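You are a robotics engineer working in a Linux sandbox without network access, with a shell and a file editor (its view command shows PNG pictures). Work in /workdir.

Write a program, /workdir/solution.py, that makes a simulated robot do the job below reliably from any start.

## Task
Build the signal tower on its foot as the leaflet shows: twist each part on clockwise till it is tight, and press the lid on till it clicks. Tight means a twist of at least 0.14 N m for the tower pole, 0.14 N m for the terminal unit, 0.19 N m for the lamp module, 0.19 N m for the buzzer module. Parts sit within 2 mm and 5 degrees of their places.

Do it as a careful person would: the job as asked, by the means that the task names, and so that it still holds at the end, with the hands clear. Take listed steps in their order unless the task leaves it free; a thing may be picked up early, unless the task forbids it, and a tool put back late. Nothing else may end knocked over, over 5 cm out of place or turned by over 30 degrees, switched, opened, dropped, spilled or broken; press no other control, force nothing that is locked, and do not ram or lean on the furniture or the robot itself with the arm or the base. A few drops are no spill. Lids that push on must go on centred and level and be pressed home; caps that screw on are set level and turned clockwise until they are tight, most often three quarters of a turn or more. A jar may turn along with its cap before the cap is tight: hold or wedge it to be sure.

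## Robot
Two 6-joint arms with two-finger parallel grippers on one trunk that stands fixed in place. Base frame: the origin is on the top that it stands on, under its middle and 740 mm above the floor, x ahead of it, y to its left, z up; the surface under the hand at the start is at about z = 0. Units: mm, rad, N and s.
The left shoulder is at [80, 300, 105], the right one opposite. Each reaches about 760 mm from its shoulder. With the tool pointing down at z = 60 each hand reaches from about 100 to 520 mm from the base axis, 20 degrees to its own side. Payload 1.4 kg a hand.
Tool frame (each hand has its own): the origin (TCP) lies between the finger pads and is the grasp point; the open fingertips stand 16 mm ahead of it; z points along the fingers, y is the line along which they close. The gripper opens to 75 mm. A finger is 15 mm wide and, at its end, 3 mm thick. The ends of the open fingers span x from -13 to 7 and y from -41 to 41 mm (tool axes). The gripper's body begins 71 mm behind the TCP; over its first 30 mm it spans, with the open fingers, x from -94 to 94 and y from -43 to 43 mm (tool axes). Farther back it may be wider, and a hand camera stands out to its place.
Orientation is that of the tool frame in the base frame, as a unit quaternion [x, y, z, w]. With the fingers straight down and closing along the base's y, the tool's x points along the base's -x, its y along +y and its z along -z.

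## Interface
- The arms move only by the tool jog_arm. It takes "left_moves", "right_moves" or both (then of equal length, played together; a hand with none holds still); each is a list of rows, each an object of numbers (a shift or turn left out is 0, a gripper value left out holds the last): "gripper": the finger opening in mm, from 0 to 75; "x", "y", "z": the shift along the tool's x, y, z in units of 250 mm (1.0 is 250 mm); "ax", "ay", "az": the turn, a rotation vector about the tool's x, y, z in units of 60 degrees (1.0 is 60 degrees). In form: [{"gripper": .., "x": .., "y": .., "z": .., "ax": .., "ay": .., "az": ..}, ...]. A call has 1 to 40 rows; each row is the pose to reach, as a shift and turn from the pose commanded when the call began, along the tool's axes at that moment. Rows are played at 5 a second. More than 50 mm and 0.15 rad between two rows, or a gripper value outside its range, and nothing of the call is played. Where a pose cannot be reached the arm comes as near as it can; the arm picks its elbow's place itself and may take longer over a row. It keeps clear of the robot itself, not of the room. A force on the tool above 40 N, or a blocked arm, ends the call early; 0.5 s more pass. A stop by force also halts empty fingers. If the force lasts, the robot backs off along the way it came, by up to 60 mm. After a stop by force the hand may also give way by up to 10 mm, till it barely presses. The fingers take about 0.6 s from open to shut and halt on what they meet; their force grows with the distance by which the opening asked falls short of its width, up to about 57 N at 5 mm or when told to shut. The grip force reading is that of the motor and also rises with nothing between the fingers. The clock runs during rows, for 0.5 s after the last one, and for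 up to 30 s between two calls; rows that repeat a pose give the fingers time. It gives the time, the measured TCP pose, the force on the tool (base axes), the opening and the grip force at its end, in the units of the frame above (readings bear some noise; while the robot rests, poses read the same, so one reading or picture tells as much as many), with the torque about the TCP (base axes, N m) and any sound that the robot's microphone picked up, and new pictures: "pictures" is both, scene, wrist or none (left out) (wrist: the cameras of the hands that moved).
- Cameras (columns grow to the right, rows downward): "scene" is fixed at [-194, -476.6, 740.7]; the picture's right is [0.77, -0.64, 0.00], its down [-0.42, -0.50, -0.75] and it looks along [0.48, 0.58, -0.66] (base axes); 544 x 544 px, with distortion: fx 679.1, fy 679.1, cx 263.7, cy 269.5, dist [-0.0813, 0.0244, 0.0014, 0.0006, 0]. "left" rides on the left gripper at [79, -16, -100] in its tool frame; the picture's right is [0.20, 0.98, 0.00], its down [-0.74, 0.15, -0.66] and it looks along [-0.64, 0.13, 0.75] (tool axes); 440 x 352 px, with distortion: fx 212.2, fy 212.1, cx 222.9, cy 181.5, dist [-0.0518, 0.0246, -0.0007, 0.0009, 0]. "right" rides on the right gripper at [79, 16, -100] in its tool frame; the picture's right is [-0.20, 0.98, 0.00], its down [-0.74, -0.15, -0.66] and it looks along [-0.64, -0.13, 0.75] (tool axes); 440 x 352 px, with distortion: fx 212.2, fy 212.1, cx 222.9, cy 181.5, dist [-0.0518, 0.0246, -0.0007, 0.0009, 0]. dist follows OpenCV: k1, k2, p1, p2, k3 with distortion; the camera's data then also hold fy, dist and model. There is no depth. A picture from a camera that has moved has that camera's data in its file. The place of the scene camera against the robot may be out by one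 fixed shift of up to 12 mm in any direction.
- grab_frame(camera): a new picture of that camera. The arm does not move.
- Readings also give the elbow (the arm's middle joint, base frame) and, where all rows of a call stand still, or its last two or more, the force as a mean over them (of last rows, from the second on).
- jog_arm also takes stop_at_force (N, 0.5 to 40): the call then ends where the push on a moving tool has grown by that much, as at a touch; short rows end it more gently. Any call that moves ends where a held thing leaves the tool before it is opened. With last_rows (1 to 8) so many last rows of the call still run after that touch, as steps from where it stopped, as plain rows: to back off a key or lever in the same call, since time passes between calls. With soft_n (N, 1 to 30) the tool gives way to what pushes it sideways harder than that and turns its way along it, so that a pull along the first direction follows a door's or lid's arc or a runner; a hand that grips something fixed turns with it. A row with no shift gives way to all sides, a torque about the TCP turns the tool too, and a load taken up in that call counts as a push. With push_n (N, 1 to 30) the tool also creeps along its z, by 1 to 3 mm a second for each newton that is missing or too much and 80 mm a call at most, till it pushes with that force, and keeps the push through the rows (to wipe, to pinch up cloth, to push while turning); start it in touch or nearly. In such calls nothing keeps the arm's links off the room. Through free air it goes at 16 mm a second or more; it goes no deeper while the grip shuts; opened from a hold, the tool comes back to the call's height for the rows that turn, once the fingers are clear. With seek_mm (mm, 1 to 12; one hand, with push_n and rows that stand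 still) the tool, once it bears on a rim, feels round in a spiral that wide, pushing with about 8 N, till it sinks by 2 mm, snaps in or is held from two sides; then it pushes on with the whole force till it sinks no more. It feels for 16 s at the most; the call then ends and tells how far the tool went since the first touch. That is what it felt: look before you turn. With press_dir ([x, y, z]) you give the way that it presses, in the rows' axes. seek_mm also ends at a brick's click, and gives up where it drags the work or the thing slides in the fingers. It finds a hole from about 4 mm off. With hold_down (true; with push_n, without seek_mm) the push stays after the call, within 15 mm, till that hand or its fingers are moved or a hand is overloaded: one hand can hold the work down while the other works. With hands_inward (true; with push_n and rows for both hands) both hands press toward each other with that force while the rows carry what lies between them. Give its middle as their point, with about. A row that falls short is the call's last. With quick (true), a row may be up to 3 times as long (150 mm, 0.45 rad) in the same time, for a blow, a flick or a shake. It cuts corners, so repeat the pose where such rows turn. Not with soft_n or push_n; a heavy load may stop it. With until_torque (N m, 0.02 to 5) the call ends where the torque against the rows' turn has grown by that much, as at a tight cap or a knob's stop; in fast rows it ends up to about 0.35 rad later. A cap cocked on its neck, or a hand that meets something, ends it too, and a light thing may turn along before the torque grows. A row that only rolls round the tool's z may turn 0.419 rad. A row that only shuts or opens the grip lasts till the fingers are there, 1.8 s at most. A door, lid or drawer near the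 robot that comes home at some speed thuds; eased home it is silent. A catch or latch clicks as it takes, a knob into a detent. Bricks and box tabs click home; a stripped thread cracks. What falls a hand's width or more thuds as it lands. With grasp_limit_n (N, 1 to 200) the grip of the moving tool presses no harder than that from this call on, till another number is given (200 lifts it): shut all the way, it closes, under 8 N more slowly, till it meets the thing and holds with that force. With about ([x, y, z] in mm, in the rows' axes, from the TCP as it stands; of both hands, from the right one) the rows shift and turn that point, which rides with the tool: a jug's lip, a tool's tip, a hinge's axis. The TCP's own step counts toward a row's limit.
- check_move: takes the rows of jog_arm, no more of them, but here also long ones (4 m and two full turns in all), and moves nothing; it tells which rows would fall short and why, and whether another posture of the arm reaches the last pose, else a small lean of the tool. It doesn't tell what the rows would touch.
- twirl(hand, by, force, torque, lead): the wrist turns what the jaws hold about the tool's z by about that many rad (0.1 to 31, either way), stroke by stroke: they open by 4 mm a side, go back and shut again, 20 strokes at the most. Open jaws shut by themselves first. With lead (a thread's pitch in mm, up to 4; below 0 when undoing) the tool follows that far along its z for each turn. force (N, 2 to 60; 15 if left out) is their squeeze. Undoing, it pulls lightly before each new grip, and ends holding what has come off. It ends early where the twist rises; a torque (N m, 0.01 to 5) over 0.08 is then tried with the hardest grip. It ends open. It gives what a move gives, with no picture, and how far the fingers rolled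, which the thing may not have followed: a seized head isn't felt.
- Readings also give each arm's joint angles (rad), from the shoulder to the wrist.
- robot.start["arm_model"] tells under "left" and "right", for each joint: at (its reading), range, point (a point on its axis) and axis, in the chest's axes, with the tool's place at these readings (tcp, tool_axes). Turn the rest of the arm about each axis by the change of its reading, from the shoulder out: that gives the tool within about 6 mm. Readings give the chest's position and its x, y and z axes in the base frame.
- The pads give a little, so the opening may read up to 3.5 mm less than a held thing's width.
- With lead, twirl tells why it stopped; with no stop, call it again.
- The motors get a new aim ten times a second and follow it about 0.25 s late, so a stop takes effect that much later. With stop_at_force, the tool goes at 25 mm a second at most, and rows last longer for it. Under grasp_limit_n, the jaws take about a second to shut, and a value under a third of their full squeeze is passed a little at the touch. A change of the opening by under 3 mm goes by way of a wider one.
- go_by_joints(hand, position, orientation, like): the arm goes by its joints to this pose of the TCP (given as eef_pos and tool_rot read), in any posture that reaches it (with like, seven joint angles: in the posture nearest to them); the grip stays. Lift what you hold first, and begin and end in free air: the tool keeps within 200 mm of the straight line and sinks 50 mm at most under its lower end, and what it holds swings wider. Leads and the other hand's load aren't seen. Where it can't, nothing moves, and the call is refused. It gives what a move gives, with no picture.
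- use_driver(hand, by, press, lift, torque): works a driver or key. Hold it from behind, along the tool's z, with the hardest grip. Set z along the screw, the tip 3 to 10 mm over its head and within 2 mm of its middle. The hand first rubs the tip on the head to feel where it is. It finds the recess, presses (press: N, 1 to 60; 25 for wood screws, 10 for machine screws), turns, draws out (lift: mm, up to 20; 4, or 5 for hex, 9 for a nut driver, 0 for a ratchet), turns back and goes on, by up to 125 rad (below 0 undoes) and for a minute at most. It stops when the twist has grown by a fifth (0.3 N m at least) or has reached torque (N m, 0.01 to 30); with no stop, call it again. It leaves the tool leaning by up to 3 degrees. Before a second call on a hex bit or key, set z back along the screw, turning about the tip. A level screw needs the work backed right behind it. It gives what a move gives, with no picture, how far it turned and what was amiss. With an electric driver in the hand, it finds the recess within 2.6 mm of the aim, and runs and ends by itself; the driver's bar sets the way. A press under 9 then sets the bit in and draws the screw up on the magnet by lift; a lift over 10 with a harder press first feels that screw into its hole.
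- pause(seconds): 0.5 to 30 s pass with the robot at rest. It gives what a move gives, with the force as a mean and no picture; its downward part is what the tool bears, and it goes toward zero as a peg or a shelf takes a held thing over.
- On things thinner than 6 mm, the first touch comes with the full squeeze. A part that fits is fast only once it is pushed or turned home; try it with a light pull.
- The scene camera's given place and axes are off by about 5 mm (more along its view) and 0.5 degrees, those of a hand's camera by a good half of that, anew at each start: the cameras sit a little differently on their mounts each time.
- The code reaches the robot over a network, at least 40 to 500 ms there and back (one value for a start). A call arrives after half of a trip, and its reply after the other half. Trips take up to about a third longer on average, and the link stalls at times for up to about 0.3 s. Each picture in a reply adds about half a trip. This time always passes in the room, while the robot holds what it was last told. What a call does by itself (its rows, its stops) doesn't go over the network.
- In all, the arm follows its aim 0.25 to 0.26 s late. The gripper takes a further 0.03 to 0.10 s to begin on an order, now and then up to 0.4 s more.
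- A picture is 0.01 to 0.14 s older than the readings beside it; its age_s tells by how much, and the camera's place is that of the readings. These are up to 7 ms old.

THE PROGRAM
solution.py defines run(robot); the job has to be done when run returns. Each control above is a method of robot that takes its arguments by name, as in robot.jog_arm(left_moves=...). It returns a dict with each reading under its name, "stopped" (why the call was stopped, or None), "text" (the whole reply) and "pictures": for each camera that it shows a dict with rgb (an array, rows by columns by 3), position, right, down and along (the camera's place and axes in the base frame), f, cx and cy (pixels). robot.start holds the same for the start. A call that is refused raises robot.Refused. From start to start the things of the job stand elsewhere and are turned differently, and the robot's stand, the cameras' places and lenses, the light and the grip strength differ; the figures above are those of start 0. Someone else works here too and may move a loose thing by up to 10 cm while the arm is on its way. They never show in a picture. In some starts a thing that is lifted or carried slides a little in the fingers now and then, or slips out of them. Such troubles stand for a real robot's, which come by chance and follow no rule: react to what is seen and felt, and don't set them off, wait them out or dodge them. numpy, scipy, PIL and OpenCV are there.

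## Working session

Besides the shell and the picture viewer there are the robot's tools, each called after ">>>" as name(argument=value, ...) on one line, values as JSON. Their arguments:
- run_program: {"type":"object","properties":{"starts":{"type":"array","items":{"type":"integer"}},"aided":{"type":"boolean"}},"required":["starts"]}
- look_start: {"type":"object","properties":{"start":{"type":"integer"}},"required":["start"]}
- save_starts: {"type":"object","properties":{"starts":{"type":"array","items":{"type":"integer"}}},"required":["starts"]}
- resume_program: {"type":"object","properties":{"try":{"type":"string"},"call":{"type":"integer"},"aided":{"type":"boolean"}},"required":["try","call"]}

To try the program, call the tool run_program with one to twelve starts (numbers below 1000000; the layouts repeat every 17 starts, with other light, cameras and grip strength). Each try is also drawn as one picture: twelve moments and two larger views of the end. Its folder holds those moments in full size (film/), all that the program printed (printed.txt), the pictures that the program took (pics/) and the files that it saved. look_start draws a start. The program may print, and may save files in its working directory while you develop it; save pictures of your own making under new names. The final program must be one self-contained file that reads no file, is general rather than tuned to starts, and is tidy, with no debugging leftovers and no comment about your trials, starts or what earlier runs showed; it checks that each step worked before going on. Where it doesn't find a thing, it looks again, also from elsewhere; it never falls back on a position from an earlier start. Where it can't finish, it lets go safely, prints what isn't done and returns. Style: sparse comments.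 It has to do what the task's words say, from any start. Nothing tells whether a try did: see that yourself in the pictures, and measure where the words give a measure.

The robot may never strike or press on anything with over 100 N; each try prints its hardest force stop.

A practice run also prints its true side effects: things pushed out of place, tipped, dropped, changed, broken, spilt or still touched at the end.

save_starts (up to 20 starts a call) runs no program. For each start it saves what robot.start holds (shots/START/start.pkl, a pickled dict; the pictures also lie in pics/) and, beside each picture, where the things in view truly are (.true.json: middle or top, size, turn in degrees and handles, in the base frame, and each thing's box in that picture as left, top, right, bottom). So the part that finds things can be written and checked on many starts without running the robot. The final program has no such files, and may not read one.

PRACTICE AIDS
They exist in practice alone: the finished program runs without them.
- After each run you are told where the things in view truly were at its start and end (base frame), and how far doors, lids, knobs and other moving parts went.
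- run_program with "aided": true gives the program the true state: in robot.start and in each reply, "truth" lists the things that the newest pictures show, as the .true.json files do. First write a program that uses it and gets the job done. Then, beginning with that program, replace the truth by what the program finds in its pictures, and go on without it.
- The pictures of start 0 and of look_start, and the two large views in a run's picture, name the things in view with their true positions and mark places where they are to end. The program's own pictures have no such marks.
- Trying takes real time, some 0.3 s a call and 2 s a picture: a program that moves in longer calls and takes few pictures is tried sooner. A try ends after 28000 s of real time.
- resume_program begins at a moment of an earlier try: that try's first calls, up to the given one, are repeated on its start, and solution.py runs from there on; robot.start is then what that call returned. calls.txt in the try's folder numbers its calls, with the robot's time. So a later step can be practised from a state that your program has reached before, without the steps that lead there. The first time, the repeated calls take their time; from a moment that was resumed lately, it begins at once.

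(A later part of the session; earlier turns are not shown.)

```bash
cd /workdir; cat dev/src/1_arm.py dev/src/2_see.py
```

```text
"""Builds the signal tower: finds the parts with the hand cameras, sets each on, and twists or presses it home."""
from collections import namedtuple
from contextlib import suppress

import cv2
import numpy as np
from scipy import ndimage
from scipy.spatial.distance import cdist
from scipy.spatial.transform import Rotation

UP = np.array([0., 0., 1.])


class Mishap(Exception):
    """A step did not work out."""


def rot(axis, angle):
    angle = np.asarray(angle, float)
    i, j = (axis + 1) % 3, (axis + 2) % 3
    R = np.zeros(angle.shape + (3, 3))
    R[..., axis, axis] = 1
    R[..., i, i] = R[..., j, j] = np.cos(angle)
    R[..., j, i], R[..., i, j] = np.sin(angle), -np.sin(angle)
    return R


def turn(vector):
    return Rotation.from_rotvec(vector).as_matrix()


def log_turn(R):
    return Rotation.from_matrix(R).as_rotvec()


def norm(v):
    return np.linalg.norm(v, axis=-1)


def unit(v):
    return v / (norm(v)[..., None] + 1e-12)


def wrap(angle):
    return (angle + np.pi) % (2 * np.pi) - np.pi


def ramp(x, zero, one):
    return np.clip((x - zero) / (one - zero), 0, 1)


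def frame_about(axis, near=(1e-4, 1, 0)):
    """Axes, as rows, whose z is the given direction and whose y is near the other one."""
    y = unit(np.cross(axis, np.cross(near, axis)))
    return np.array([np.cross(y, axis), y, axis])


# ---- The arms ----

# Links of the stretched-up arm, ending at shoulder, elbow, wrist pitch, wrist centre and TCP.
LINKS = np.array([[20, 0, 105], [0, 0, 264], [-60, 0, 245], [0, 0, 74], [44, 0, 166.3]])
JOINT_AXES = (2, 1, 1, 1, 0, 2)
LOWER = np.array([-2.55, -1.53, .46, -1.53, -1.53, -2.05])
UPPER = np.array([2.55, 2.05, 3.05, 1.53, 1.53, 2.05])
SAG = np.array([0, .24, .2, .3, 1., 0]) * 1e-4
# A moving joint trails its command by DROOP plus or minus FRICTION.
FRICTION = np.array([7.5, 14.5, 16, 14, 13, 11.5]) * 1e-3
DROOP = np.array([0, -1.5, -3.3, -.7, 0, 0]) * 1e-3
# Balls (x, y, z, radius) that cover the hand, in tool axes.
FINGER_BALLS = np.array([[-3, 1.5, 9, 9], [-8, 4, -8, 13], [-14, 7, -32, 19], [-12, 10, -55, 17], [-45, 10, -48, 19],
                         [-75, 10, -58, 16], [-97, 10, -62, 11]])
BODY_BALLS = np.array([[-20, 22, -80, 28], [-20, -22, -80, 28], [-68, 22, -80, 28], [-68, -22, -80, 28], [-44, 0, -110, 32],
                       [-44, 0, -160, 34], [20, 8, -118, 8], [52, 12, -115, 8], [88, 17, -110, 18]])
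FULL_GRIP = 200


def forward(q):
    """Joint frames and link ends, seen from the arm's base."""
    frames = [rot(2, q[..., 0])]
    for i in range(1, 6):
        frames.append(frames[-1] @ rot(JOINT_AXES[i], q[..., i]))
    return frames, np.cumsum([frames[i] @ link for i, link in zip((0, 1, 2, 3, 5), LINKS)], 0)


def inverse(p, R):
    wrist = p - R @ LINKS[4]
    swing = np.arctan2(wrist[..., 1], wrist[..., 0])
    M = rot(2, -swing) @ R
    pitch = np.arctan2(M[..., 0, 2], M[..., 2, 2]) % (2 * np.pi)
    out = norm(wrist[..., :2]) - LINKS[0, 0] - LINKS[3, 2] * np.sin(pitch)
    up = wrist[..., 2] - LINKS[0, 2] - LINKS[3, 2] * np.cos(pitch)
    a, b = norm(LINKS[1:3])
    bend = np.arccos(np.clip((out ** 2 + up ** 2 - a * a - b * b) / (2 * a * b), -1, 1))
    shoulder = np.arctan2(out, up) - np.arctan2(b * np.sin(bend), a + b * np.cos(bend))
    elbow = bend - np.arctan2(LINKS[2, 0], LINKS[2, 2])
    return np.stack([swing, shoulder, elbow, pitch - shoulder - elbow,
                     -np.arcsin(np.clip(M[..., 1, 2], -1, 1)), np.arctan2(M[..., 1, 0], M[..., 1, 1])], -1)


def sag(q):
    frames, ends = forward(q)
    weight = ends[4] - frames[5] @ [45, 0, 90]
    return SAG * np.stack([(np.cross(UP, weight - ends[np.clip(i - 1, 0, 3)]) * frames[i][..., k]).sum(-1)
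                           for i, k in enumerate(JOINT_AXES)], -1)


def subdivide(path, pace):
    """Splits a path of joint angles into rows of at most pace times 45 mm and 0.14 rad."""
    rows = [path[0]]
    for a, b in zip(path, path[1:]):
        frames, ends = forward(np.linspace(a, b, 9))
        turns = log_turn(frames[5][:-1].transpose(0, 2, 1) @ frames[5][1:])
        size = 8 * max(norm(np.diff(ends[4], axis=0)).max() / 45, norm(turns).max() / .14, abs(b - a).max() / 2)
        rows.extend(np.linspace(a, b, int(size / pace) + 2)[1:])
    return np.array(rows)


class Arm:
    def __init__(self, robot, side):
        self.robot, self.side = robot, side
        self.base = np.r_[np.add(robot.start['arm_model'][side]['point'][0], robot.start['chest position'])[:2], 0]
        self.inward = -np.sign(self.base[1])
        self.error = np.zeros(18)
        self.other = self.aim = self.held = self.table_colour = None
        self.heard, self.barred, self.opened = '', [], 75
        self.read(robot.start)
        frames, ends = forward(self.q)
        data = robot.start['pictures'][side]
        self.mount = ((data['position'] - self.base - ends[4]) @ frames[5],
                      turn(log_turn(frames[5].T @ np.array([data['right'], data['down'], data['along']]).T)))

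    def read(self, reply):
        self.reply = reply
        self.q = inverse(reply[self.side + '_eef_pos'] - self.base, Rotation.from_quat(reply[self.side + '_tool_rot']).as_matrix())
        self.gap = reply[self.side + '_finger_gap']
        self.torque = reply[self.side + '_torque'][2]
        self.heard += str(reply.get('heard', ''))

    def tool(self, q, error=None):
        """Where the tool truly is at these joint readings."""
        e = self.error if error is None else error
        frames, ends = forward(q + sag(q) + e[..., :6])
        lean = turn(e[..., 6:9])
        return (lean @ ends[4][..., None])[..., 0] + self.base + e[..., 9:12], lean @ frames[5]

    def camera(self, q, error=None):
        e = self.error if error is None else error
        p, R = self.tool(q, e)
        return p + (R @ (self.mount[0] + e[..., 15:])[..., None])[..., 0], R @ turn(e[..., 12:15]) @ self.mount[1]

    def joints(self, p, R):
        lean = turn(self.error[6:9])
        q = inverse((p - self.base - self.error[9:12]) @ lean, lean.T @ R) - self.error[:6]
        return q - sag(q)

    def posture(self, reach, swing, height, heading, tilt):
        """Joint angles for a TCP given around the base; swing and heading count toward the other arm."""
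        p = self.base + rot(2, swing * self.inward)[..., 0] * np.asarray(reach)[..., None] + np.multiply.outer(height, UP)
        return self.joints(p, rot(2, heading * self.inward) @ rot(1, np.pi - tilt))

    def holding(self, grip, thing, spin, lift=0.):
        """Joint angles that bring a grip (a thing in tool axes) to this thing, spun about its axis and lifted."""
        across = [0, 1, 0] if abs(thing.axis[2]) > .5 else np.cross(UP, thing.axis)
        R = frame_about(thing.axis, across).T @ rot(2, spin) @ frame_about(grip.axis)
        p = thing.origin + np.multiply.outer(lift, UP) - R @ grip.origin
        return self.joints(p, np.broadcast_to(R, p.shape + (3,)))

    def balls(self, q, gap, load=None):
        """Centres and radii of balls over the hand, its load and, as the last seven, the arm's links."""
        finger = FINGER_BALLS + [0, gap / 2, 0, 0]
        hand = np.r_[finger, finger * [1, -1, 1, 1], BODY_BALLS * [1, self.inward, 1, 1]]
        if load:
            hand = np.r_[hand, [[*load.middle, load.bulk]]]
        p, R = self.tool(q)
        frames, ends = forward(q + self.error[:6])
        forearm = [ends[1] + frames[2] @ [-60, 0, z] for z in (50, 115, 180)]
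        links = np.stack([ends[3] - 68 * frames[3][..., 0], ends[2], *forearm, ends[1], (ends[0] + 2 * ends[1]) / 3], -2)
        centres = np.concatenate([p[..., None, :] + hand[:, :3] @ np.swapaxes(R, -1, -2), links + self.base], -2)
        return centres, np.r_[hand[:, 3], 42, 45, 35, 35, 35, 45, 40]

    def set_aim(self):
        """Rows count from the pose last commanded, which is not known at the start or after a stop of either arm."""
        frames, ends = forward(self.q)
        self.aim = self.q
        with suppress(self.robot.Refused):
            self.read(self.robot.go_by_joints(hand=self.side, position=(ends[4] + self.base).tolist(),
                                              orientation=Rotation.from_matrix(frames[5]).as_quat().tolist(),
                                              like=list(map(float, self.reply[self.side + '_joint angles']))))

    def play(self, path, fingers=None, **options):
        """Commands these joint angles in turn (None stands still); tells whether a stop on torque ended it."""
        if self.aim is None:
            self.set_aim()
        path = subdivide(np.array([self.aim, *(self.aim if q is None else np.clip(q, LOWER, UPPER) for q in path)]), 1)
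        for first in range(0, len(path) - 1, 40):
            frames, ends = forward(path[first:first + 41])
            R, p = frames[5], ends[4]
            steps = np.c_[(p[1:] - p[0]) @ R[0] / 250, log_turn(R[0].T @ R[1:]) / np.radians(60)]
            rows = [dict(zip(('x', 'y', 'z', 'ax', 'ay', 'az'), step)) for step in steps.tolist()]
            if fingers is not None:
                rows[0]['gripper'] = float(fingers)
                self.opened = fingers or self.opened
            self.aim = None
            self.read(self.robot.jog_arm(**{self.side + '_moves': rows}, **options))
            stop = self.reply['stopped']
            if stop:
                self.other.aim = None
            if stop and 'torque grew' in stop:
                return True
            if stop or 'out of reach' in self.reply['text']:
                if 'held thing' not in str(stop):
                    self.barred.append(self.q)
                raise Mishap(stop or 'the arm fell short')
        self.aim = path[-1]
        return False

    def move(self, waypoints, pace=.7, **options):
        """Follows the waypoints, leading each joint by its friction."""
        path = subdivide(np.r_[[self.q], waypoints], pace)
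        path = path[1:] + DROOP + .85 * FRICTION * np.clip(np.diff(path, axis=0) / .001, -1, 1)
        return self.play([*path, path[-1]], **options)

    def reach(self, q, tolerance=.7):
        """Moves to a posture close by and creeps on until the readings agree with it."""
        self.move([q], .4)
        for _ in range(6):
            (p, R), (p_wanted, R_wanted) = self.tool(self.q), self.tool(q)
            if norm((p - p_wanted) * [1, 1, .5]) < tolerance and norm(log_turn(R @ R_wanted.T)[:2]) < .012 * tolerance:
                return
            error = q - self.q
            pulling = (self.aim - self.q - DROOP) * error > 0
            aim = np.where(pulling, self.aim + .8 * error, q + DROOP + .75 * FRICTION * np.sign(error))
            aim = np.clip(aim, q + DROOP - 2 * FRICTION, q + DROOP + 2 * FRICTION)
            self.play([np.where(abs(error) < .001, self.aim, aim)] * 2)

    def grip(self, width, force=FULL_GRIP):
        self.play([None] * 3, width, grasp_limit_n=force)

    def release(self):
        self.play([self.q])
        self.grip(self.opened)

    def look(self):
        self.play([None], pictures='wrist')
        return Picture(self, self.reply['pictures'][self.side])


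# ---- The things and how they look ----

def lamp(colour):
    return [(24.8, .3, 5.5, 'dark'), (24.7, 5.5, 33.5, colour), (24.7, 33.5, 35.2, 'dark'), (19.9, 35.9, 40.7, 'dark')]


# Every thing is a stack of cylinders: radius, bottom, top, material.
SHAPES = {
    'foot': [(36, 0, 3.1, 'dark'), (16, 3.1, 13.8, None), (8.7, 13.8, 22.4, 'steel')],
    'pole': [(12.3, .2, 50, 'mirror'), (8.45, 50.3, 58.9, 'steel')],
    'terminal unit': [(17.2, 0, 16.6, 'dark'), (25, 16.6, 35.6, 'dark'), (20.2, 36.1, 41.5, 'dark')],
    'green lamp': lamp('green'),
    'amber lamp': lamp('amber'),
    'red lamp': lamp('red'),
    'buzzer': [(25, .1, 35.4, 'steel'), (20.2, 36.1, 41.2, 'grey')],
    'lid': [(24.9, 0, 11.5, 'dark'), (17, 11.5, 14.5, None)],
}
# What gives a thing away, in the order of the search: material, height, distance from the axis and size of the patch.
CUES = {
    'green lamp': ('green', 19, 25, 30),
    'amber lamp': ('amber', 19, 25, 30),
    'red lamp': ('red', 19, 25, 30),
    'foot': ('sheen', 3, 0, 70),
    'lid': ('sheen', 10, 0, 50),
    'buzzer': ('grey', 38, 0, 45),
    'terminal unit': ('sheen', 34, 0, 50),
    'pole': ('grey', 55, 0, 18),
}
FALLEN_CUE = ('any', 15, 0, 40)
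MATERIALS = ('dark', 'sheen', 'green', 'amber', 'red', 'grey', 'steel', 'mirror', 'any', 'table')
HAND_SHADOW = 200
FINGER = np.array([[7, 0, 16], [-13, 0, 16], [7, 3, 16], [-13, 3, 16], [5, 0, -57], [5, 20, -57], [-105, 0, -62], [-105, 20, -62]])
GRID = np.stack(np.meshgrid(np.arange(-80, 640, 3.), np.arange(-722, 722, 3.), [0], indexing='ij'), -1)[:, :, 0]


def likeness(colour):
    """How much log colours, taken relative to the table's, look like each material."""
    r, g, b = np.moveaxis(colour, -1, 0)
    light = (r + g + b) / 3
    plain = ramp(abs(r - g + .08), .4, .2)
    dark = plain * ramp(light, -.3, -.65)
    grey = plain * ramp(b - r, .06, .18) * ramp(b - r, .9, .6) * ramp(light, -1., -.6)
    table = ramp(abs(b - r), .15, .08) * ramp(abs(r - g), .1, .05) * ramp(light, -1., -.7)
    return np.stack([dark, np.maximum(dark, .8 * grey),
                     ramp(g - r, .15, .4) * ramp(g - b, .08, .22),
                     ramp(g - b, .12, .3) * ramp(r - g, .1, .25) * ramp(r - g, .8, .6),
                     ramp(r - g, .2, .45) * ramp(g - b, .18, .08),
                     grey, np.maximum(grey, .4 * plain), plain * ramp(light, -1.3, -.8), 1 - table, table], -1)


class Thing:
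    def __init__(self, shape, origin, axis=UP):
        self.shape, self.origin, self.axis = shape, np.array(origin, float), np.array(axis, float)
        self.height = shape[-1][2]
        self.radius = max(ring[0] for ring in shape)
        self.middle = self.origin + self.axis * self.height / 2
        self.bulk = np.hypot(self.radius, self.height / 2)

    def shifted(self, shift):
        return Thing(self.shape, self.origin + shift, self.axis)

    def headed(self, direction):
        """Turned on the table, so that its axis heads this way."""
        axis = np.r_[unit(direction[:2]) * norm(self.axis[:2]), self.axis[2]]
        return Thing(self.shape, self.middle - axis * self.height / 2, axis)

    def out_of(self, p, R):
        return Thing(self.shape, p + R @ self.origin, R @ self.axis)

    def within(self, p, R):
        return Thing(self.shape, (self.origin - p) @ R, self.axis @ R)

    def solids(self):
        """The shape with rings of about the same radius joined."""
        solids = []
        for r, low, high, _ in self.shape:
            if solids and abs(solids[-1][0] - r) < 6:
                solids[-1] = (max(r, solids[-1][0]), solids[-1][1], high)
            else:
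                solids.append((r, low, high))
        return solids

    def distance(self, points):
        z = (points - self.origin) @ self.axis
        out = np.sqrt(np.maximum(((points - self.origin) ** 2).sum(-1) - z ** 2, 0))
        gaps = [(out - r, np.maximum(low - z, z - high)) for r, low, high in self.solids()]
        return np.min([np.where((a > 0) & (b > 0), np.hypot(a, b), np.maximum(a, b)) for a, b in gaps], 0)

    def rims(self):
        out = rot(2, np.arange(20) * np.pi / 10)[:, 0] @ frame_about(self.axis)
        return [self.origin + np.concatenate([(r + 1.5) * out + z * self.axis for z in (low - 1, high + 1)])
                for r, low, high in self.solids()]

    def hides(self, points, eye):
        start, ray = points - self.origin, eye - points
        z, dz = start @ self.axis, ray @ self.axis + 1e-9
        start, ray = start - np.outer(z, self.axis), ray - np.outer(dz, self.axis)
        r, low, high = np.array([ring[:3] for ring in self.shape], float).T[..., None]
        enter, leave = np.sort(np.clip([(low - z) / dz, (high - z) / dz], 0, 1), 0)
        t = np.clip(-(start * ray).sum(1) / ((ray * ray).sum(1) + 1e-9), enter, leave)
        return ((leave > enter) & (norm(start + t[..., None] * ray) < r)).any(0)

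    def outline(self, eye, step):
        """Visible edge points, with their tangents, the way to the inside and its material."""
        front = eye - self.origin
        front -= self.axis * (front @ self.axis)
        distance, front = norm(front) + 1e-9, unit(front)
        side = np.cross(self.axis, front)
        edges = []
        for r, low, high, material in self.shape:
            if material is None:
                continue
            if material in ('steel', 'grey') and norm(eye - self.middle) < HAND_SHADOW:
                material = 'sheen'
            angle = np.linspace(0, 2 * np.pi, int(2 * np.pi * r / step), endpoint=False)
            graze = np.arccos(min(r / distance, 1))
            heights = np.arange(low + step / 2, high - 1, step)
            for a, z, inward in ((angle, low, 1), (angle, high, -1), (graze, heights, 0), (-graze, heights, 0)):
                a, z = np.broadcast_arrays(a, z)
                out = np.outer(np.cos(a), front) + np.outer(np.sin(a), side)
                edges.append((self.origin + r * out + np.outer(z, self.axis), out,
                              np.cross(self.axis, out) if inward else np.tile(self.axis, (len(a), 1)),
                              inward * self.axis - .3 * out,
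                              np.full(len(a), MATERIALS.index('sheen' if material == 'dark' and inward < 0 else material))))
        points, out, tangent, inward, material = map(np.concatenate, zip(*edges))
        seen = ~self.hides(points + .3 * out + .2 * unit(eye - points), eye)
        return points[seen], tangent[seen], inward[seen], material[seen]


def resting(name, point, axis=UP):
    """A thing on the table with its middle over this point."""
    thing = Thing(SHAPES[name], np.zeros(3), axis)
    depth = max(r * norm(axis[:2]) - z * axis[2] for r, *ends, _ in thing.shape for z in ends)
    return thing.shifted([*(point[:2] - thing.middle[:2]), depth])


def stances(name):
    """The axes with which a fallen thing can come to rest."""
    tilts = {'lid': (), 'terminal unit': (1.19, np.pi / 2)}.get(name, (np.pi / 2,))
    return [UP, -UP] + [rot(2, i * np.pi / 8) @ rot(1, tilt) @ UP for tilt in tilts for i in range(16)]


class Picture:
    def __init__(self, arm, data):
        self.arm, self.q, self.gap, self.lens = arm, arm.q, arm.gap, data
        self.image = data['rgb'].astype(np.float32)
        self.jitter = np.zeros(6)
        self.aim()
        self.blocked = np.zeros(self.image.shape[:2], np.uint8)
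        body = [[x, y, z] for x in (-105, 3) for y in (-52, 52) for z in (-65, -90)]
        finger = FINGER + [0, self.gap / 2, 0]
        for solid in (body, finger, finger * [1, -1, 1]):
            self.cover(self.blocked, solid @ self.tool[1].T + self.tool[0])
        self.blocked = cv2.dilate(self.blocked, np.ones((9, 9), np.uint8))

    def aim(self):
        self.eye, self.axes = self.arm.camera(self.q + self.jitter)
        self.tool = self.arm.tool(self.q + self.jitter)

    def project(self, points):
        X = (points - self.eye) @ self.axes
        x, y = np.moveaxis(np.clip(X[..., :2] / np.maximum(X[..., 2:], 1), -2, 2), -1, 0)
        k1, k2, p1, p2, k3 = self.lens['dist']
        r2 = x * x + y * y
        scale = 1 + r2 * (k1 + r2 * (k2 + r2 * k3))
        return np.stack([self.lens['f'] * (x * scale + 2 * p1 * x * y + p2 * (r2 + 2 * x * x)) + self.lens['cx'],
                         self.lens['fy'] * (y * scale + 2 * p2 * x * y + p1 * (r2 + 2 * y * y)) + self.lens['cy']], -1)

    def cover(self, mask, points):
        if ((points - self.eye) @ self.axes[:, 2]).min() > 10:
            cv2.fillConvexPoly(mask, cv2.convexHull(self.project(points).round().astype(np.int32)), 1)

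    def in_view(self, points, covered_by=()):
        covered = np.zeros_like(self.blocked)
        for thing in covered_by:
            for rim in thing.rims():
                self.cover(covered, rim)
        uv = self.project(points)
        size = np.array(self.blocked.shape[::-1])
        u, v = np.moveaxis(np.clip(uv, 0, size - 1).astype(int), -1, 0)
        local = (points - self.tool[0]) @ self.tool[1]
        between = (abs(local[..., 1]) < self.gap / 2 + 4) & (local[..., 2] > -45) & (norm(local) < 70)
        ahead = (points - self.eye) @ self.axes[:, 2] > 10
        return ahead & ((uv > 4) & (uv < size - 5)).all(-1) & (between | (self.blocked[v, u] == 0)) & (covered[v, u] == 0)

    def sample(self, uv, image=None):
        grid = uv.reshape(len(uv), -1, 2).astype(np.float32)
        image = self.image if image is None else image
        values = cv2.remap(image, grid, None, cv2.INTER_LINEAR, borderMode=cv2.BORDER_REPLICATE)
        return values.reshape(uv.shape[:-1] + image.shape[2:])

    def colour(self, uv):
        return np.log(self.sample(uv) + 12) - self.arm.table_colour

    def edges(self, thing, others=(), step=3.):
        """The outline in view: points, outward normals in the picture, materials, and how complete it is."""
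        points, tangent, inward, material = thing.outline(self.eye, step)
        seen = self.in_view(points, [o for o in others if norm(o.middle - self.eye) < norm(thing.middle - self.eye)])
        points, tangent, inward, material = points[seen], tangent[seen], inward[seen], material[seen]
        uv = self.project(points)
        normal = unit((self.project(points + tangent) - uv) @ rot(2, np.pi / 2)[:2, :2])
        normal *= -np.sign(((self.project(points + inward) - uv) * normal).sum(1))[:, None]
        return points, normal, material, min(1, len(points) / np.clip(len(seen), 30, 600 / step))

    def response(self, uv, normal, material):
        deep, inner, outer, far = (self.colour(uv + d * normal) for d in (-3, -1.2, 1.2, 3))
        step = inner - outer - .4 * (deep - far)
        contrast = norm(step) + 1.5 * norm(np.diff(step, axis=-1))
        fits = np.maximum(*(likeness(c)[..., np.arange(len(material)), material] for c in (inner, deep)))
        return contrast ** 2 / (contrast ** 2 + .03) * fits

    def score(self, thing, others=()):
        points, normal, material, share = self.edges(thing, others)
        return self.response(self.project(points), normal, material).mean() if share > .3 else 0

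    def marks(self, name, thing):
        """From -1 to 1: whether what tells a thing's ends apart shows where it should."""
        angles = np.arange(48) * np.pi / 24
        ring, top = rot(2, angles)[:, 0] @ frame_about(thing.axis), thing.origin + thing.height * thing.axis
        facing = unit(self.eye - thing.middle) @ thing.axis
        if name == 'pole':
            across = unit(np.cross(self.eye - top, thing.axis))
            solid = 1 - likeness(self.colour(self.project(top - 3 * thing.axis + np.outer([-4, 0, 4, -13, 13], across))))[:, -1]
            shown, facing = ramp(solid[:3].mean() - solid[3:].mean(), 0, .6), 1 + min(facing, 0) * 1.3
        elif name == 'lid':
            hollow, rim = (self.colour(self.project(thing.origin + r * ring)).mean(-1) for r in (19, 22.7))
            shown, facing = ramp(np.median(rim - hollow), .08, .18), -facing
        else:
            red, _, blue = self.colour(self.project(top + 12 * ring)).T
            shown = ramp(abs((red - blue) @ np.exp(6j * angles)) / max(facing, .3), 1.4, 3.2)
        return (2 * shown - 1) * ramp(facing, .25, .5) * (name != 'foot') * self.in_view(top + 12 * ring).all()

    def match(self, thing, reach, depth=0., others=(), plane=None, trust=0., least=.45):
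        """Slides an outline across the line of sight, or in the plane with this normal; gives the best score and place."""
        points, normal, material, share = self.edges(thing, others, 5.)
        if share < least:
            return 0, thing
        ray = thing.middle - self.eye
        pixel = norm(ray) / self.lens['f']
        steps = (1.4 * pixel, 1.4 * pixel, norm(ray) * pixel / thing.radius)
        spans = [np.arange(-round(r / s), round(r / s) + 1) * s for r, s in zip((reach, reach, depth), steps)]
        shifts = np.stack(np.meshgrid(*spans), -1).reshape(-1, 3) @ frame_about(unit(ray) if plane is None else plane)
        scores = np.concatenate([self.response(self.project(points + batch[:, None]), normal, material).mean(1)
                                 for batch in np.array_split(shifts, len(shifts) // 1000 + 1)])
        best = (scores * (1 - trust * ramp(norm(shifts), 2, 9))).argmax()
        return scores[best], thing.shifted(shifts[best])

    def measure(self, thing, others=(), shift=3., lean=.03, start=None):
        """Fits the outline to the edges, keeping near the given pose by about this shift and lean."""
        moved = np.zeros(6)
        if start:
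            moved, thing = np.r_[start.origin - thing.origin, np.cross(thing.axis, start.axis)], start
        offsets = np.arange(-3.5, 3.6, .5)
        prior = 1 / np.r_[np.full(3, shift), np.full(3, lean), .25] ** 2
        for window in (1.6, 1.2, 1.):
            points, normal, material, _ = self.edges(thing, others)
            if len(points) < 15:
                return None
            uv = self.project(points)[:, None] + offsets[:, None] * normal[:, None]
            profile = self.sample(uv)
            slope = norm(profile[:, 2:] - profile[:, :-2])
            inside = likeness(self.colour(uv[:, 1:-1] - 1.5 * normal[:, None]))[np.arange(len(uv)), :, material]
            peaks = (slope[:, 1:-1] >= slope[:, 2:]) & (slope[:, 1:-1] > slope[:, :-2])
            merit = peaks * (np.sqrt(slope) * (.1 + inside) * np.exp(-.5 * (offsets[1:-1] / window) ** 2))[:, 1:-1]
            rows, k = np.arange(len(uv)), merit.argmax(1) + 1
            before, peak, after = slope[rows, k - 1], slope[rows, k], slope[rows, k + 1]
            error = offsets[k + 1] + .25 * (after - before) / np.maximum(2 * peak - before - after, 1e-3)
            trust = peaks.any(1) * peak ** 2 / (peak ** 2 + 18 ** 2) * (.1 + inside[rows, k])
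            J = np.stack([((self.project(points + d) - self.project(points - d)) * normal).sum(1) / 2 for d in np.eye(3)], 1)
            J = np.c_[J, np.cross(points - thing.origin, J), np.ones(len(J))]
            step = np.zeros(7)
            for scale in (1.5, .8, .5, .5):
                weight = trust / (1 + ((error - J @ step) / scale) ** 2) ** 2
                weight *= 12 / .3 ** 2 / max(weight.sum(), 25)
                H, g = J.T * weight @ J, J.T * weight @ error
                step = np.linalg.solve(H + np.diag(prior), g - prior * np.r_[moved, 0])
            moved += step[:6]
            thing = Thing(thing.shape, thing.origin + step[:3], turn(step[3:6]) @ thing.axis)
        # The seventh unknown, how far blur swells the outline, is eliminated.
        H[6, 6] += prior[6]
        g = g[:6] - H[:6, 6] * g[6] / H[6, 6]
        H = H[:6, :6] - np.outer(H[:6, 6], H[:6, 6]) / H[6, 6]
        L = np.linalg.cholesky(H + 1e-6 * np.eye(6)).T
        return Sighting(self, thing, L, np.linalg.solve(L.T, g - H @ step[:6]))


class Sighting:
    """What one picture tells of a thing's pose: the fit, and equations for it in the camera's frame."""

    def __init__(self, picture, fitted, equations, target):
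        self.picture, self.fitted, self.target = picture, fitted, target
        self.seen = fitted.within(picture.eye, picture.axes)
        self.equations = equations @ np.kron(np.eye(2), picture.axes)

    def residual(self, eye, axes, origin):
        origin = ((origin - eye)[..., None, :] @ axes)[..., 0, :]
        offset = np.concatenate([origin - self.seen.origin, np.cross(self.seen.axis, UP @ axes)], -1)
        return offset @ self.equations.T - self.target


# Spread of an arm's errors: joint zeros, base turn and shift, camera turn and shift.
ERROR_SPREAD = np.array([.008, .012, .012, .04, .04, .04, .006, .015, .006, 10, 4, 6, .006, .006, .006, 3, 3, 3])
JITTER = .0015


def calibrate(arms, places, sightings):
    """Finds the arms' errors and the places of standing things together, from (name, sighting) pairs."""
    pictures, names = list(dict.fromkeys(s.picture for _, s in sightings)), list(places)
    first_picture = 18 * len(arms)
    first_place = first_picture + 6 * len(pictures)
    spread = np.r_[np.tile(ERROR_SPREAD, len(arms)), np.full(6 * len(pictures), JITTER), np.full(2 * len(names), 200)]
    nudges = np.r_[np.zeros((1, 18)), np.diag(ERROR_SPREAD * .01)]
    for scale in (30, 10, 5, 3, 3):
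        x = np.concatenate([a.error for a in arms] + [p.jitter for p in pictures] + [np.zeros(2 * len(names))])
        H, g = np.diag(spread ** -2.), -x * spread ** -2.
        cameras = {p: p.arm.camera(p.q + p.jitter, p.arm.error + nudges) for p in pictures}
        for name, s in sightings:
            eye, axes = cameras[s.picture]
            r = s.residual(eye, axes, places[name])
            by_arm = (r[1:] - r[0]).T / (ERROR_SPREAD * .01)
            J = np.c_[by_arm, by_arm[:, :6], s.equations[:, :3] @ axes[0].T[:, :2]]
            at = np.r_[18 * arms.index(s.picture.arm) + np.arange(18), first_picture + 6 * pictures.index(s.picture) + np.arange(6),
                       first_place + 2 * names.index(name) + np.arange(2)]
            weight = 1 / (1 + (norm(r[0]) / scale) ** 2)
            H[np.ix_(at, at)] += weight * J.T @ J
            g[at] -= weight * J.T @ r[0]
        step = np.linalg.solve(H, g)
        for arm, d in zip(arms, step[:first_picture].reshape(-1, 18)):
            arm.error = arm.error + d
        for picture, d in zip(pictures, step[first_picture:first_place].reshape(-1, 6)):
            picture.jitter = picture.jitter + d
        for name, d in zip(names, step[first_place:].reshape(-1, 2)):
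            places[name] = places[name] + [*d, 0]
```

```bash
cd /workdir; cat dev/src/3_table.py
```

```text
# ---- The table ----

CELL = 6
CELLS = GRID[::2, ::2]
ROBOT_STRIP, TABLE_SIDE = 140, 430
# The arms refuse to enter these cylinders at their bases: sideways place, radius and height.
KEEP_OUT = [(0, 76, 178), (48, 60, 66), (-48, 60, 66)]
ROOMY, UNSEEN = 28, 1000


def crowding(room):
    """The cost of passing this near to something."""
    return np.exp((14 - np.maximum(room, -10)) / 5)


def distance_field(heights):
    solid = np.arange(0, 460, CELL) < heights[..., None]
    return CELL * (ndimage.distance_transform_edt(~solid) - ndimage.distance_transform_edt(solid)).astype(np.float32)


def look_up(field, points):
    cells = ((points - CELLS[0, 0]) / CELL).round().astype(int)[..., :field.ndim]
    return field[tuple(np.moveaxis(np.clip(cells, 0, np.array(field.shape) - 1), -1, 0))]


class Table:
    """What is known of the table: the loose parts, the tower, and a height map of everything else."""

    def __init__(self, arms):
        self.arms = arms
        self.fixed = [Thing([(45, 0, 90, None)], [0, 0, 0]), Thing([(28, 0, 600, None)], [-15, 0, 0])]
        self.fixed += [Thing([(65, 0, 150, None)], arm.base) for arm in arms]
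        self.keep_out = distance_field(np.max([height * (norm(CELLS - arm.base - [0, aside, 0]) < radius)
                                               for arm in arms for aside, radius, height in KEEP_OUT], 0))
        self.known, self.places, self.sightings, self.doubts = {}, {}, [], []
        self.heights = np.full(CELLS.shape[:2], UNSEEN)
        self.random = np.random.default_rng(0)

    def things(self, but=None):
        return self.fixed + [thing for name, thing in self.known.items() if name != but]

    def calibrate(self, pictures):
        calibrate(self.arms, self.places, self.sightings)
        for picture in pictures:
            picture.aim()

    def learn(self, pictures):
        """From the first pictures: the table's colour, the errors of the arms, the things and the height map."""
        points = GRID[60:150:3, 144:-144:3]
        for arm in self.arms:
            seen = [p.sample(p.project(points))[p.in_view(points)] for p in pictures if p.arm is arm]
            arm.table_colour = np.log(np.median(np.concatenate(seen), 0) + 12)
        for name in CUES:
            if 'lamp' in name:
                self.spot_lamp(pictures, name)
        self.calibrate(pictures)
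        self.refine(pictures, 10)
        self.known, self.places = {}, {}
        self.chart(pictures)
        for name in CUES:
            for thing in self.search(pictures, name)[:1]:
                self.known[name], self.places[name] = thing, thing.origin
                self.chart([], [thing])
        self.refine(pictures, 8)
        self.refine(pictures, 3)
        self.heights[:] = UNSEEN
        self.chart(pictures, self.known.values())

    def candidates(self, pictures, cue, but):
        """Places where the pictures agree on a cue, with the cue's strength."""
        material, height, radius, size = cue
        points = GRID + height * UP
        total, views = np.zeros((2,) + GRID.shape[:2])
        for picture in pictures:
            near = points + radius * unit((picture.eye - points) * [1, 1, 0])
            weight = picture.in_view(near, self.things(but)) * np.minimum(1, 300 / norm(near - picture.eye)) ** 2
            total += weight * likeness(picture.colour(picture.project(near)))[..., MATERIALS.index(material)]
            views += weight
        agreed = total / (views + .2)
        strength = cv2.GaussianBlur(agreed, None, size / 12) - cv2.GaussianBlur(agreed, None, size / 5)
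        peaks = (strength == cv2.dilate(strength, np.ones((9, 9)))) & (strength > .03)
        peaks &= (look_up(self.keep_out, GRID) > 12) & (GRID[..., 0] > -10)
        for thing in self.things(but):
            peaks &= norm((GRID - thing.middle)[..., :2]) > thing.radius + 6
        return sorted(zip(GRID[peaks], strength[peaks]), key=lambda peak: -peak[1])

    def plausible(self, thing):
        """From 0 to 1: a loose thing stands alone in the height map, or has fallen on ground known to be free."""
        ring = thing.middle + rot(2, np.arange(24) * np.pi / 12) @ [thing.radius + 22, 0, 0]
        fallen = thing.axis[2] < .5 and look_up(self.heights, thing.middle) == 0
        return max(fallen, ramp(np.mean((look_up(self.heights, ring) <= 15) | (ring[:, 0] < ROBOT_STRIP)), .4, .9))

    def agreement(self, pictures, thing, but, reach):
        """Slides a thing over the table to where the pictures agree best with its outline; gives score and place."""
        span = np.arange(-reach, reach + 1, 2.)
        shifts = np.stack(np.meshgrid(span, span, [0]), -1).reshape(-1, 3)
        total, views = np.zeros((len(span), len(span))), .15
        for picture in pictures:
            points, normal, material, share = picture.edges(thing, self.things(but), 5.)
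            if share > .45:
                weight = share * min(1, 300 / norm(picture.eye - thing.origin)) ** 2
                scores = picture.response(picture.project(points + shifts[:, None]), normal, material).mean(1)
                total += weight * cv2.dilate(scores.reshape(total.shape), cv2.getStructuringElement(cv2.MORPH_CROSS, (3, 3)))
                views += weight
        total = cv2.GaussianBlur(total, (3, 3), .5) / views
        return total.max(), thing.shifted(shifts[total.argmax()])

    def search(self, pictures, name, fallen=False):
        """The likely poses of a thing, the best first."""
        guesses = [(point, cue, [UP]) for point, cue in self.candidates(pictures, CUES[name], name)[:40]]
        if fallen:
            guesses += [(point, cue, stances(name)) for point, cue in self.candidates(pictures, FALLEN_CUE, name)
                        if self.plausible(resting(name, point, -UP))][:4]
        found = []
        for point, cue, axes in guesses:
            for thing in filter(self.plausible, (resting(name, point, axis) for axis in axes)):
                score, thing = self.agreement(pictures, thing, name, 18 if fallen else 14)
                doubts = sum(doubted == name and norm((place - thing.middle)[:2]) < 25 for doubted, place in self.doubts)
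                if min(other.distance(thing.middle) for other in self.things(name)) > 5:
                    found.append((score * self.plausible(thing) * cue ** .5 * .5 ** doubts, thing))
        found.sort(key=lambda find: -find[0])
        note('search', name, len(found), [(round(float(s), 2), t.origin[:2].round().tolist()) for s, t in found[:3]])
        return [thing for score, thing in found if score > .08]

    def identify(self, pictures, name, poses):
        """Fits each pose to the pictures; gives the one that fits best, or None."""
        others, found = self.things(name), []
        for pose in poses:
            total, views, axes = 0, .15, 1e-3 * pose.axis
            for picture in pictures:
                score, guess = picture.match(pose, 7, others=others)
                for shift in (3, 2):
                    sighting = score and guess and picture.measure(guess, others, shift, .01 + .04 * shift * norm(pose.axis[:2]))
                    guess = sighting and sighting.fitted
                if guess:
                    weight = min(1, 200 / norm(picture.eye - pose.middle)) ** 3
                    total += weight * (picture.score(guess, others) + .1 * picture.marks(name, guess))
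                    views, axes = views + weight, axes + weight * guess.axis
            found.append((total / views * self.plausible(pose) ** .5, pose.headed(axes)))
        note('identify', name, [(round(float(s), 2), t.middle.round().tolist(), t.axis.round(1).tolist()) for s, t in sorted(found, key=lambda f: -f[0])[:3]])
        score, thing = max(found, key=lambda find: find[0], default=(0, None))
        # A pole that stands on the table mirrors it, so its edges are faint.
        return thing if score > .42 or score > .34 and name == 'pole' and thing.origin[2] < 1 else None

    def spot_lamp(self, pictures, name):
        """Lamps show in single pictures, so they can be found before the arms are calibrated."""
        hits = []
        for picture in pictures:
            for point, _ in self.candidates([picture], CUES[name], name)[:2]:
                score, thing = picture.match(Thing(SHAPES[name], point), 10, .25 * norm(point - picture.eye))
                sighting = score > .4 and picture.measure(thing, shift=20, lean=.05)
                if sighting:
                    hits.append((point, score, sighting))
        if hits:
            points, scores, sightings = zip(*hits)
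            points = np.array(points)
            near = norm(points - points[:, None]) < 110
            group = near[(near @ scores).argmax()]
            self.places[name] = points[group].mean(0)
            self.sightings += [(name, sighting) for sighting, member in zip(sightings, group) if member]

    def refine(self, pictures, reach):
        self.known = {name: Thing(SHAPES[name], place) for name, place in self.places.items()}
        self.sightings = []
        for picture in pictures:
            for name, thing in self.known.items():
                score, guess = picture.match(thing, reach, others=self.things(name))
                sighting = score > .25 and picture.measure(guess, self.things(name))
                if sighting:
                    self.sightings.append((name, sighting))
        self.calibrate(pictures)
        self.known = {name: Thing(SHAPES[name], place) for name, place in self.places.items()}

    def chart(self, pictures, loose=()):
        """A point is free if a camera sees bare table through it; so is all above it."""
        for picture in pictures:
            bare = likeness(np.log(picture.image + 12) - picture.arm.table_colour)[..., -1].astype(np.float32)
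            bare = cv2.morphologyEx(cv2.blur(bare, (3, 3)), cv2.MORPH_OPEN, np.ones((17, 17)))
            for z in range(0, 200, 15):
                points = CELLS + z * UP
                free = picture.in_view(points) & (picture.sample(picture.project(points), bare) > .5)
                free &= unit(points - picture.eye)[..., 2] < -.25
                self.heights[free] = np.minimum(self.heights[free], z)
        for thing in loose:
            self.heights[norm((CELLS - thing.middle)[..., :2]) < thing.radius + 14] = 0
        heights, x, y = self.heights.copy(), CELLS[:, 0, 0], CELLS[0, :, 1]
        # Beside the robot the cameras see little: a wall that runs alongside is taken to go on.
        heights[x < ROBOT_STRIP] = (abs(y) > TABLE_SIDE) * heights[x > ROBOT_STRIP].min(0)
        heights = ndimage.grey_opening(heights, 3)
        heights[:, [0, -1]] = heights[-1] = UNSEEN
        self.field = distance_field(heights)

    def distance(self, points, but=None):
        return np.min([look_up(self.field, points)] + [thing.distance(points) for thing in self.things(but)], 0)

    def hidden(self, point, eyes, but=None):
        """From 0 to 1: how much the view of a point from these eyes is in the way of things."""
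        return ramp(self.distance(eyes + np.linspace(0, .8, 9)[:, None, None] * (point - eyes), but).min(0), 22, 0)

    def clearance(self, arm, q, gap, but, load, other_q):
        """How far these postures keep from things and the other arm, and how far above the table."""
        centres, radii = arm.balls(q, gap, load)
        as_read = centres + (forward(q)[1][4] + arm.base - arm.tool(q)[0])[:, None]
        clear = np.minimum(self.distance(centres, but), look_up(self.keep_out, as_read))
        if other_q is not None:
            others, sizes = arm.other.balls(other_q, 75)
            clear = np.minimum(clear, (cdist(centres.reshape(-1, 3), others) - sizes).min(1).reshape(clear.shape) - 20)
        wrist_out = ((centres[:, -6] - arm.base) * rot(2, q[:, 0])[..., 0]).sum(1)
        barred = [120 * norm(q - posture) for posture in arm.barred]
        return np.min([(clear - radii).min(1), wrist_out, *barred], 0), (centres[..., 2] - radii).min(1)

    def room(self, arm, q, gap, but=None, load=None, alone=False):
        """The room at these postures, joint stops included, with the other arm at its rest."""
        room = 200 * (np.minimum(q - LOWER, UPPER - q).min(-1) - .02)
        valid = room > 0
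        if valid.any():
            clear, height = self.clearance(arm, q[valid], gap, but, load, None if alone else arm.other.posture(*REST))
            room[valid] = np.min([room[valid], clear, 3 * height], 0)
        return room

    def route(self, arm, goal, gap):
        """Waypoints to a posture, found by bending the direct way until it has room."""
        def room_at(q):
            clear, height = self.clearance(arm, q.reshape(-1, 6), gap, None, arm.held, arm.other.q)
            return np.minimum(clear, height - 20).reshape(q.shape[:-1])

        ends = np.array([arm.q, goal])
        best, at_ends = np.linspace(*ends, 4), room_at(ends)
        along = np.linspace(0, 1, 14)[:, None, None]
        for spread in (0, .15, .3, .3, .45, .45, .3, .3, .2, .2, .12, .12, .06):
            trials = np.tile(best, (120 if spread else 1, 1, 1))
            noise = self.random.normal(0, spread, (len(trials) - 1, 3, 6))
            trials[1:, 1:3] = np.clip(trials[1:, 1:3] + .7 * (noise[:, :1] + noise[:, 1:]), LOWER + .1, UPPER - .1)
            steps = np.diff(trials, axis=1)
            q = trials[:, None, :-1] + along * steps[:, None]
            room = room_at(q)
            lack = np.maximum(np.minimum(ROOMY, (at_ends + 60 * norm(q[..., None, :] - ends)).min(-1)) - room, 0)
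            i = ((norm(steps) * (1 + lack.mean(1) / 10)).sum(1) + lack.max((1, 2)) / 3).argmin()
            best = trials[i]
            if lack[i].max() < 3:
                break
        note('route', spread, room[i].min().round(1), lack[i].max().round(1), at_ends.round(1), norm(steps[i]).sum().round(1), norm(goal - arm.q).round(1))
        if ((lack[i] > 8) & (room[i] < 8)).any():
            raise Mishap('there is no free way')
        return best[1:]

    def free_spots(self, but, count=8):
        points = GRID[75:170:5, 124:-124:5].reshape(-1, 3)
        merit = np.minimum(self.distance(points + 15 * UP, but), 110) - .1 * norm(points - [260, 0, 0])
        spots = []
        while len(spots) < count and merit.max() > 30:
            spots.append(points[merit.argmax()])
            merit[norm(points - spots[-1]) < 80] = -np.inf
        return spots
```

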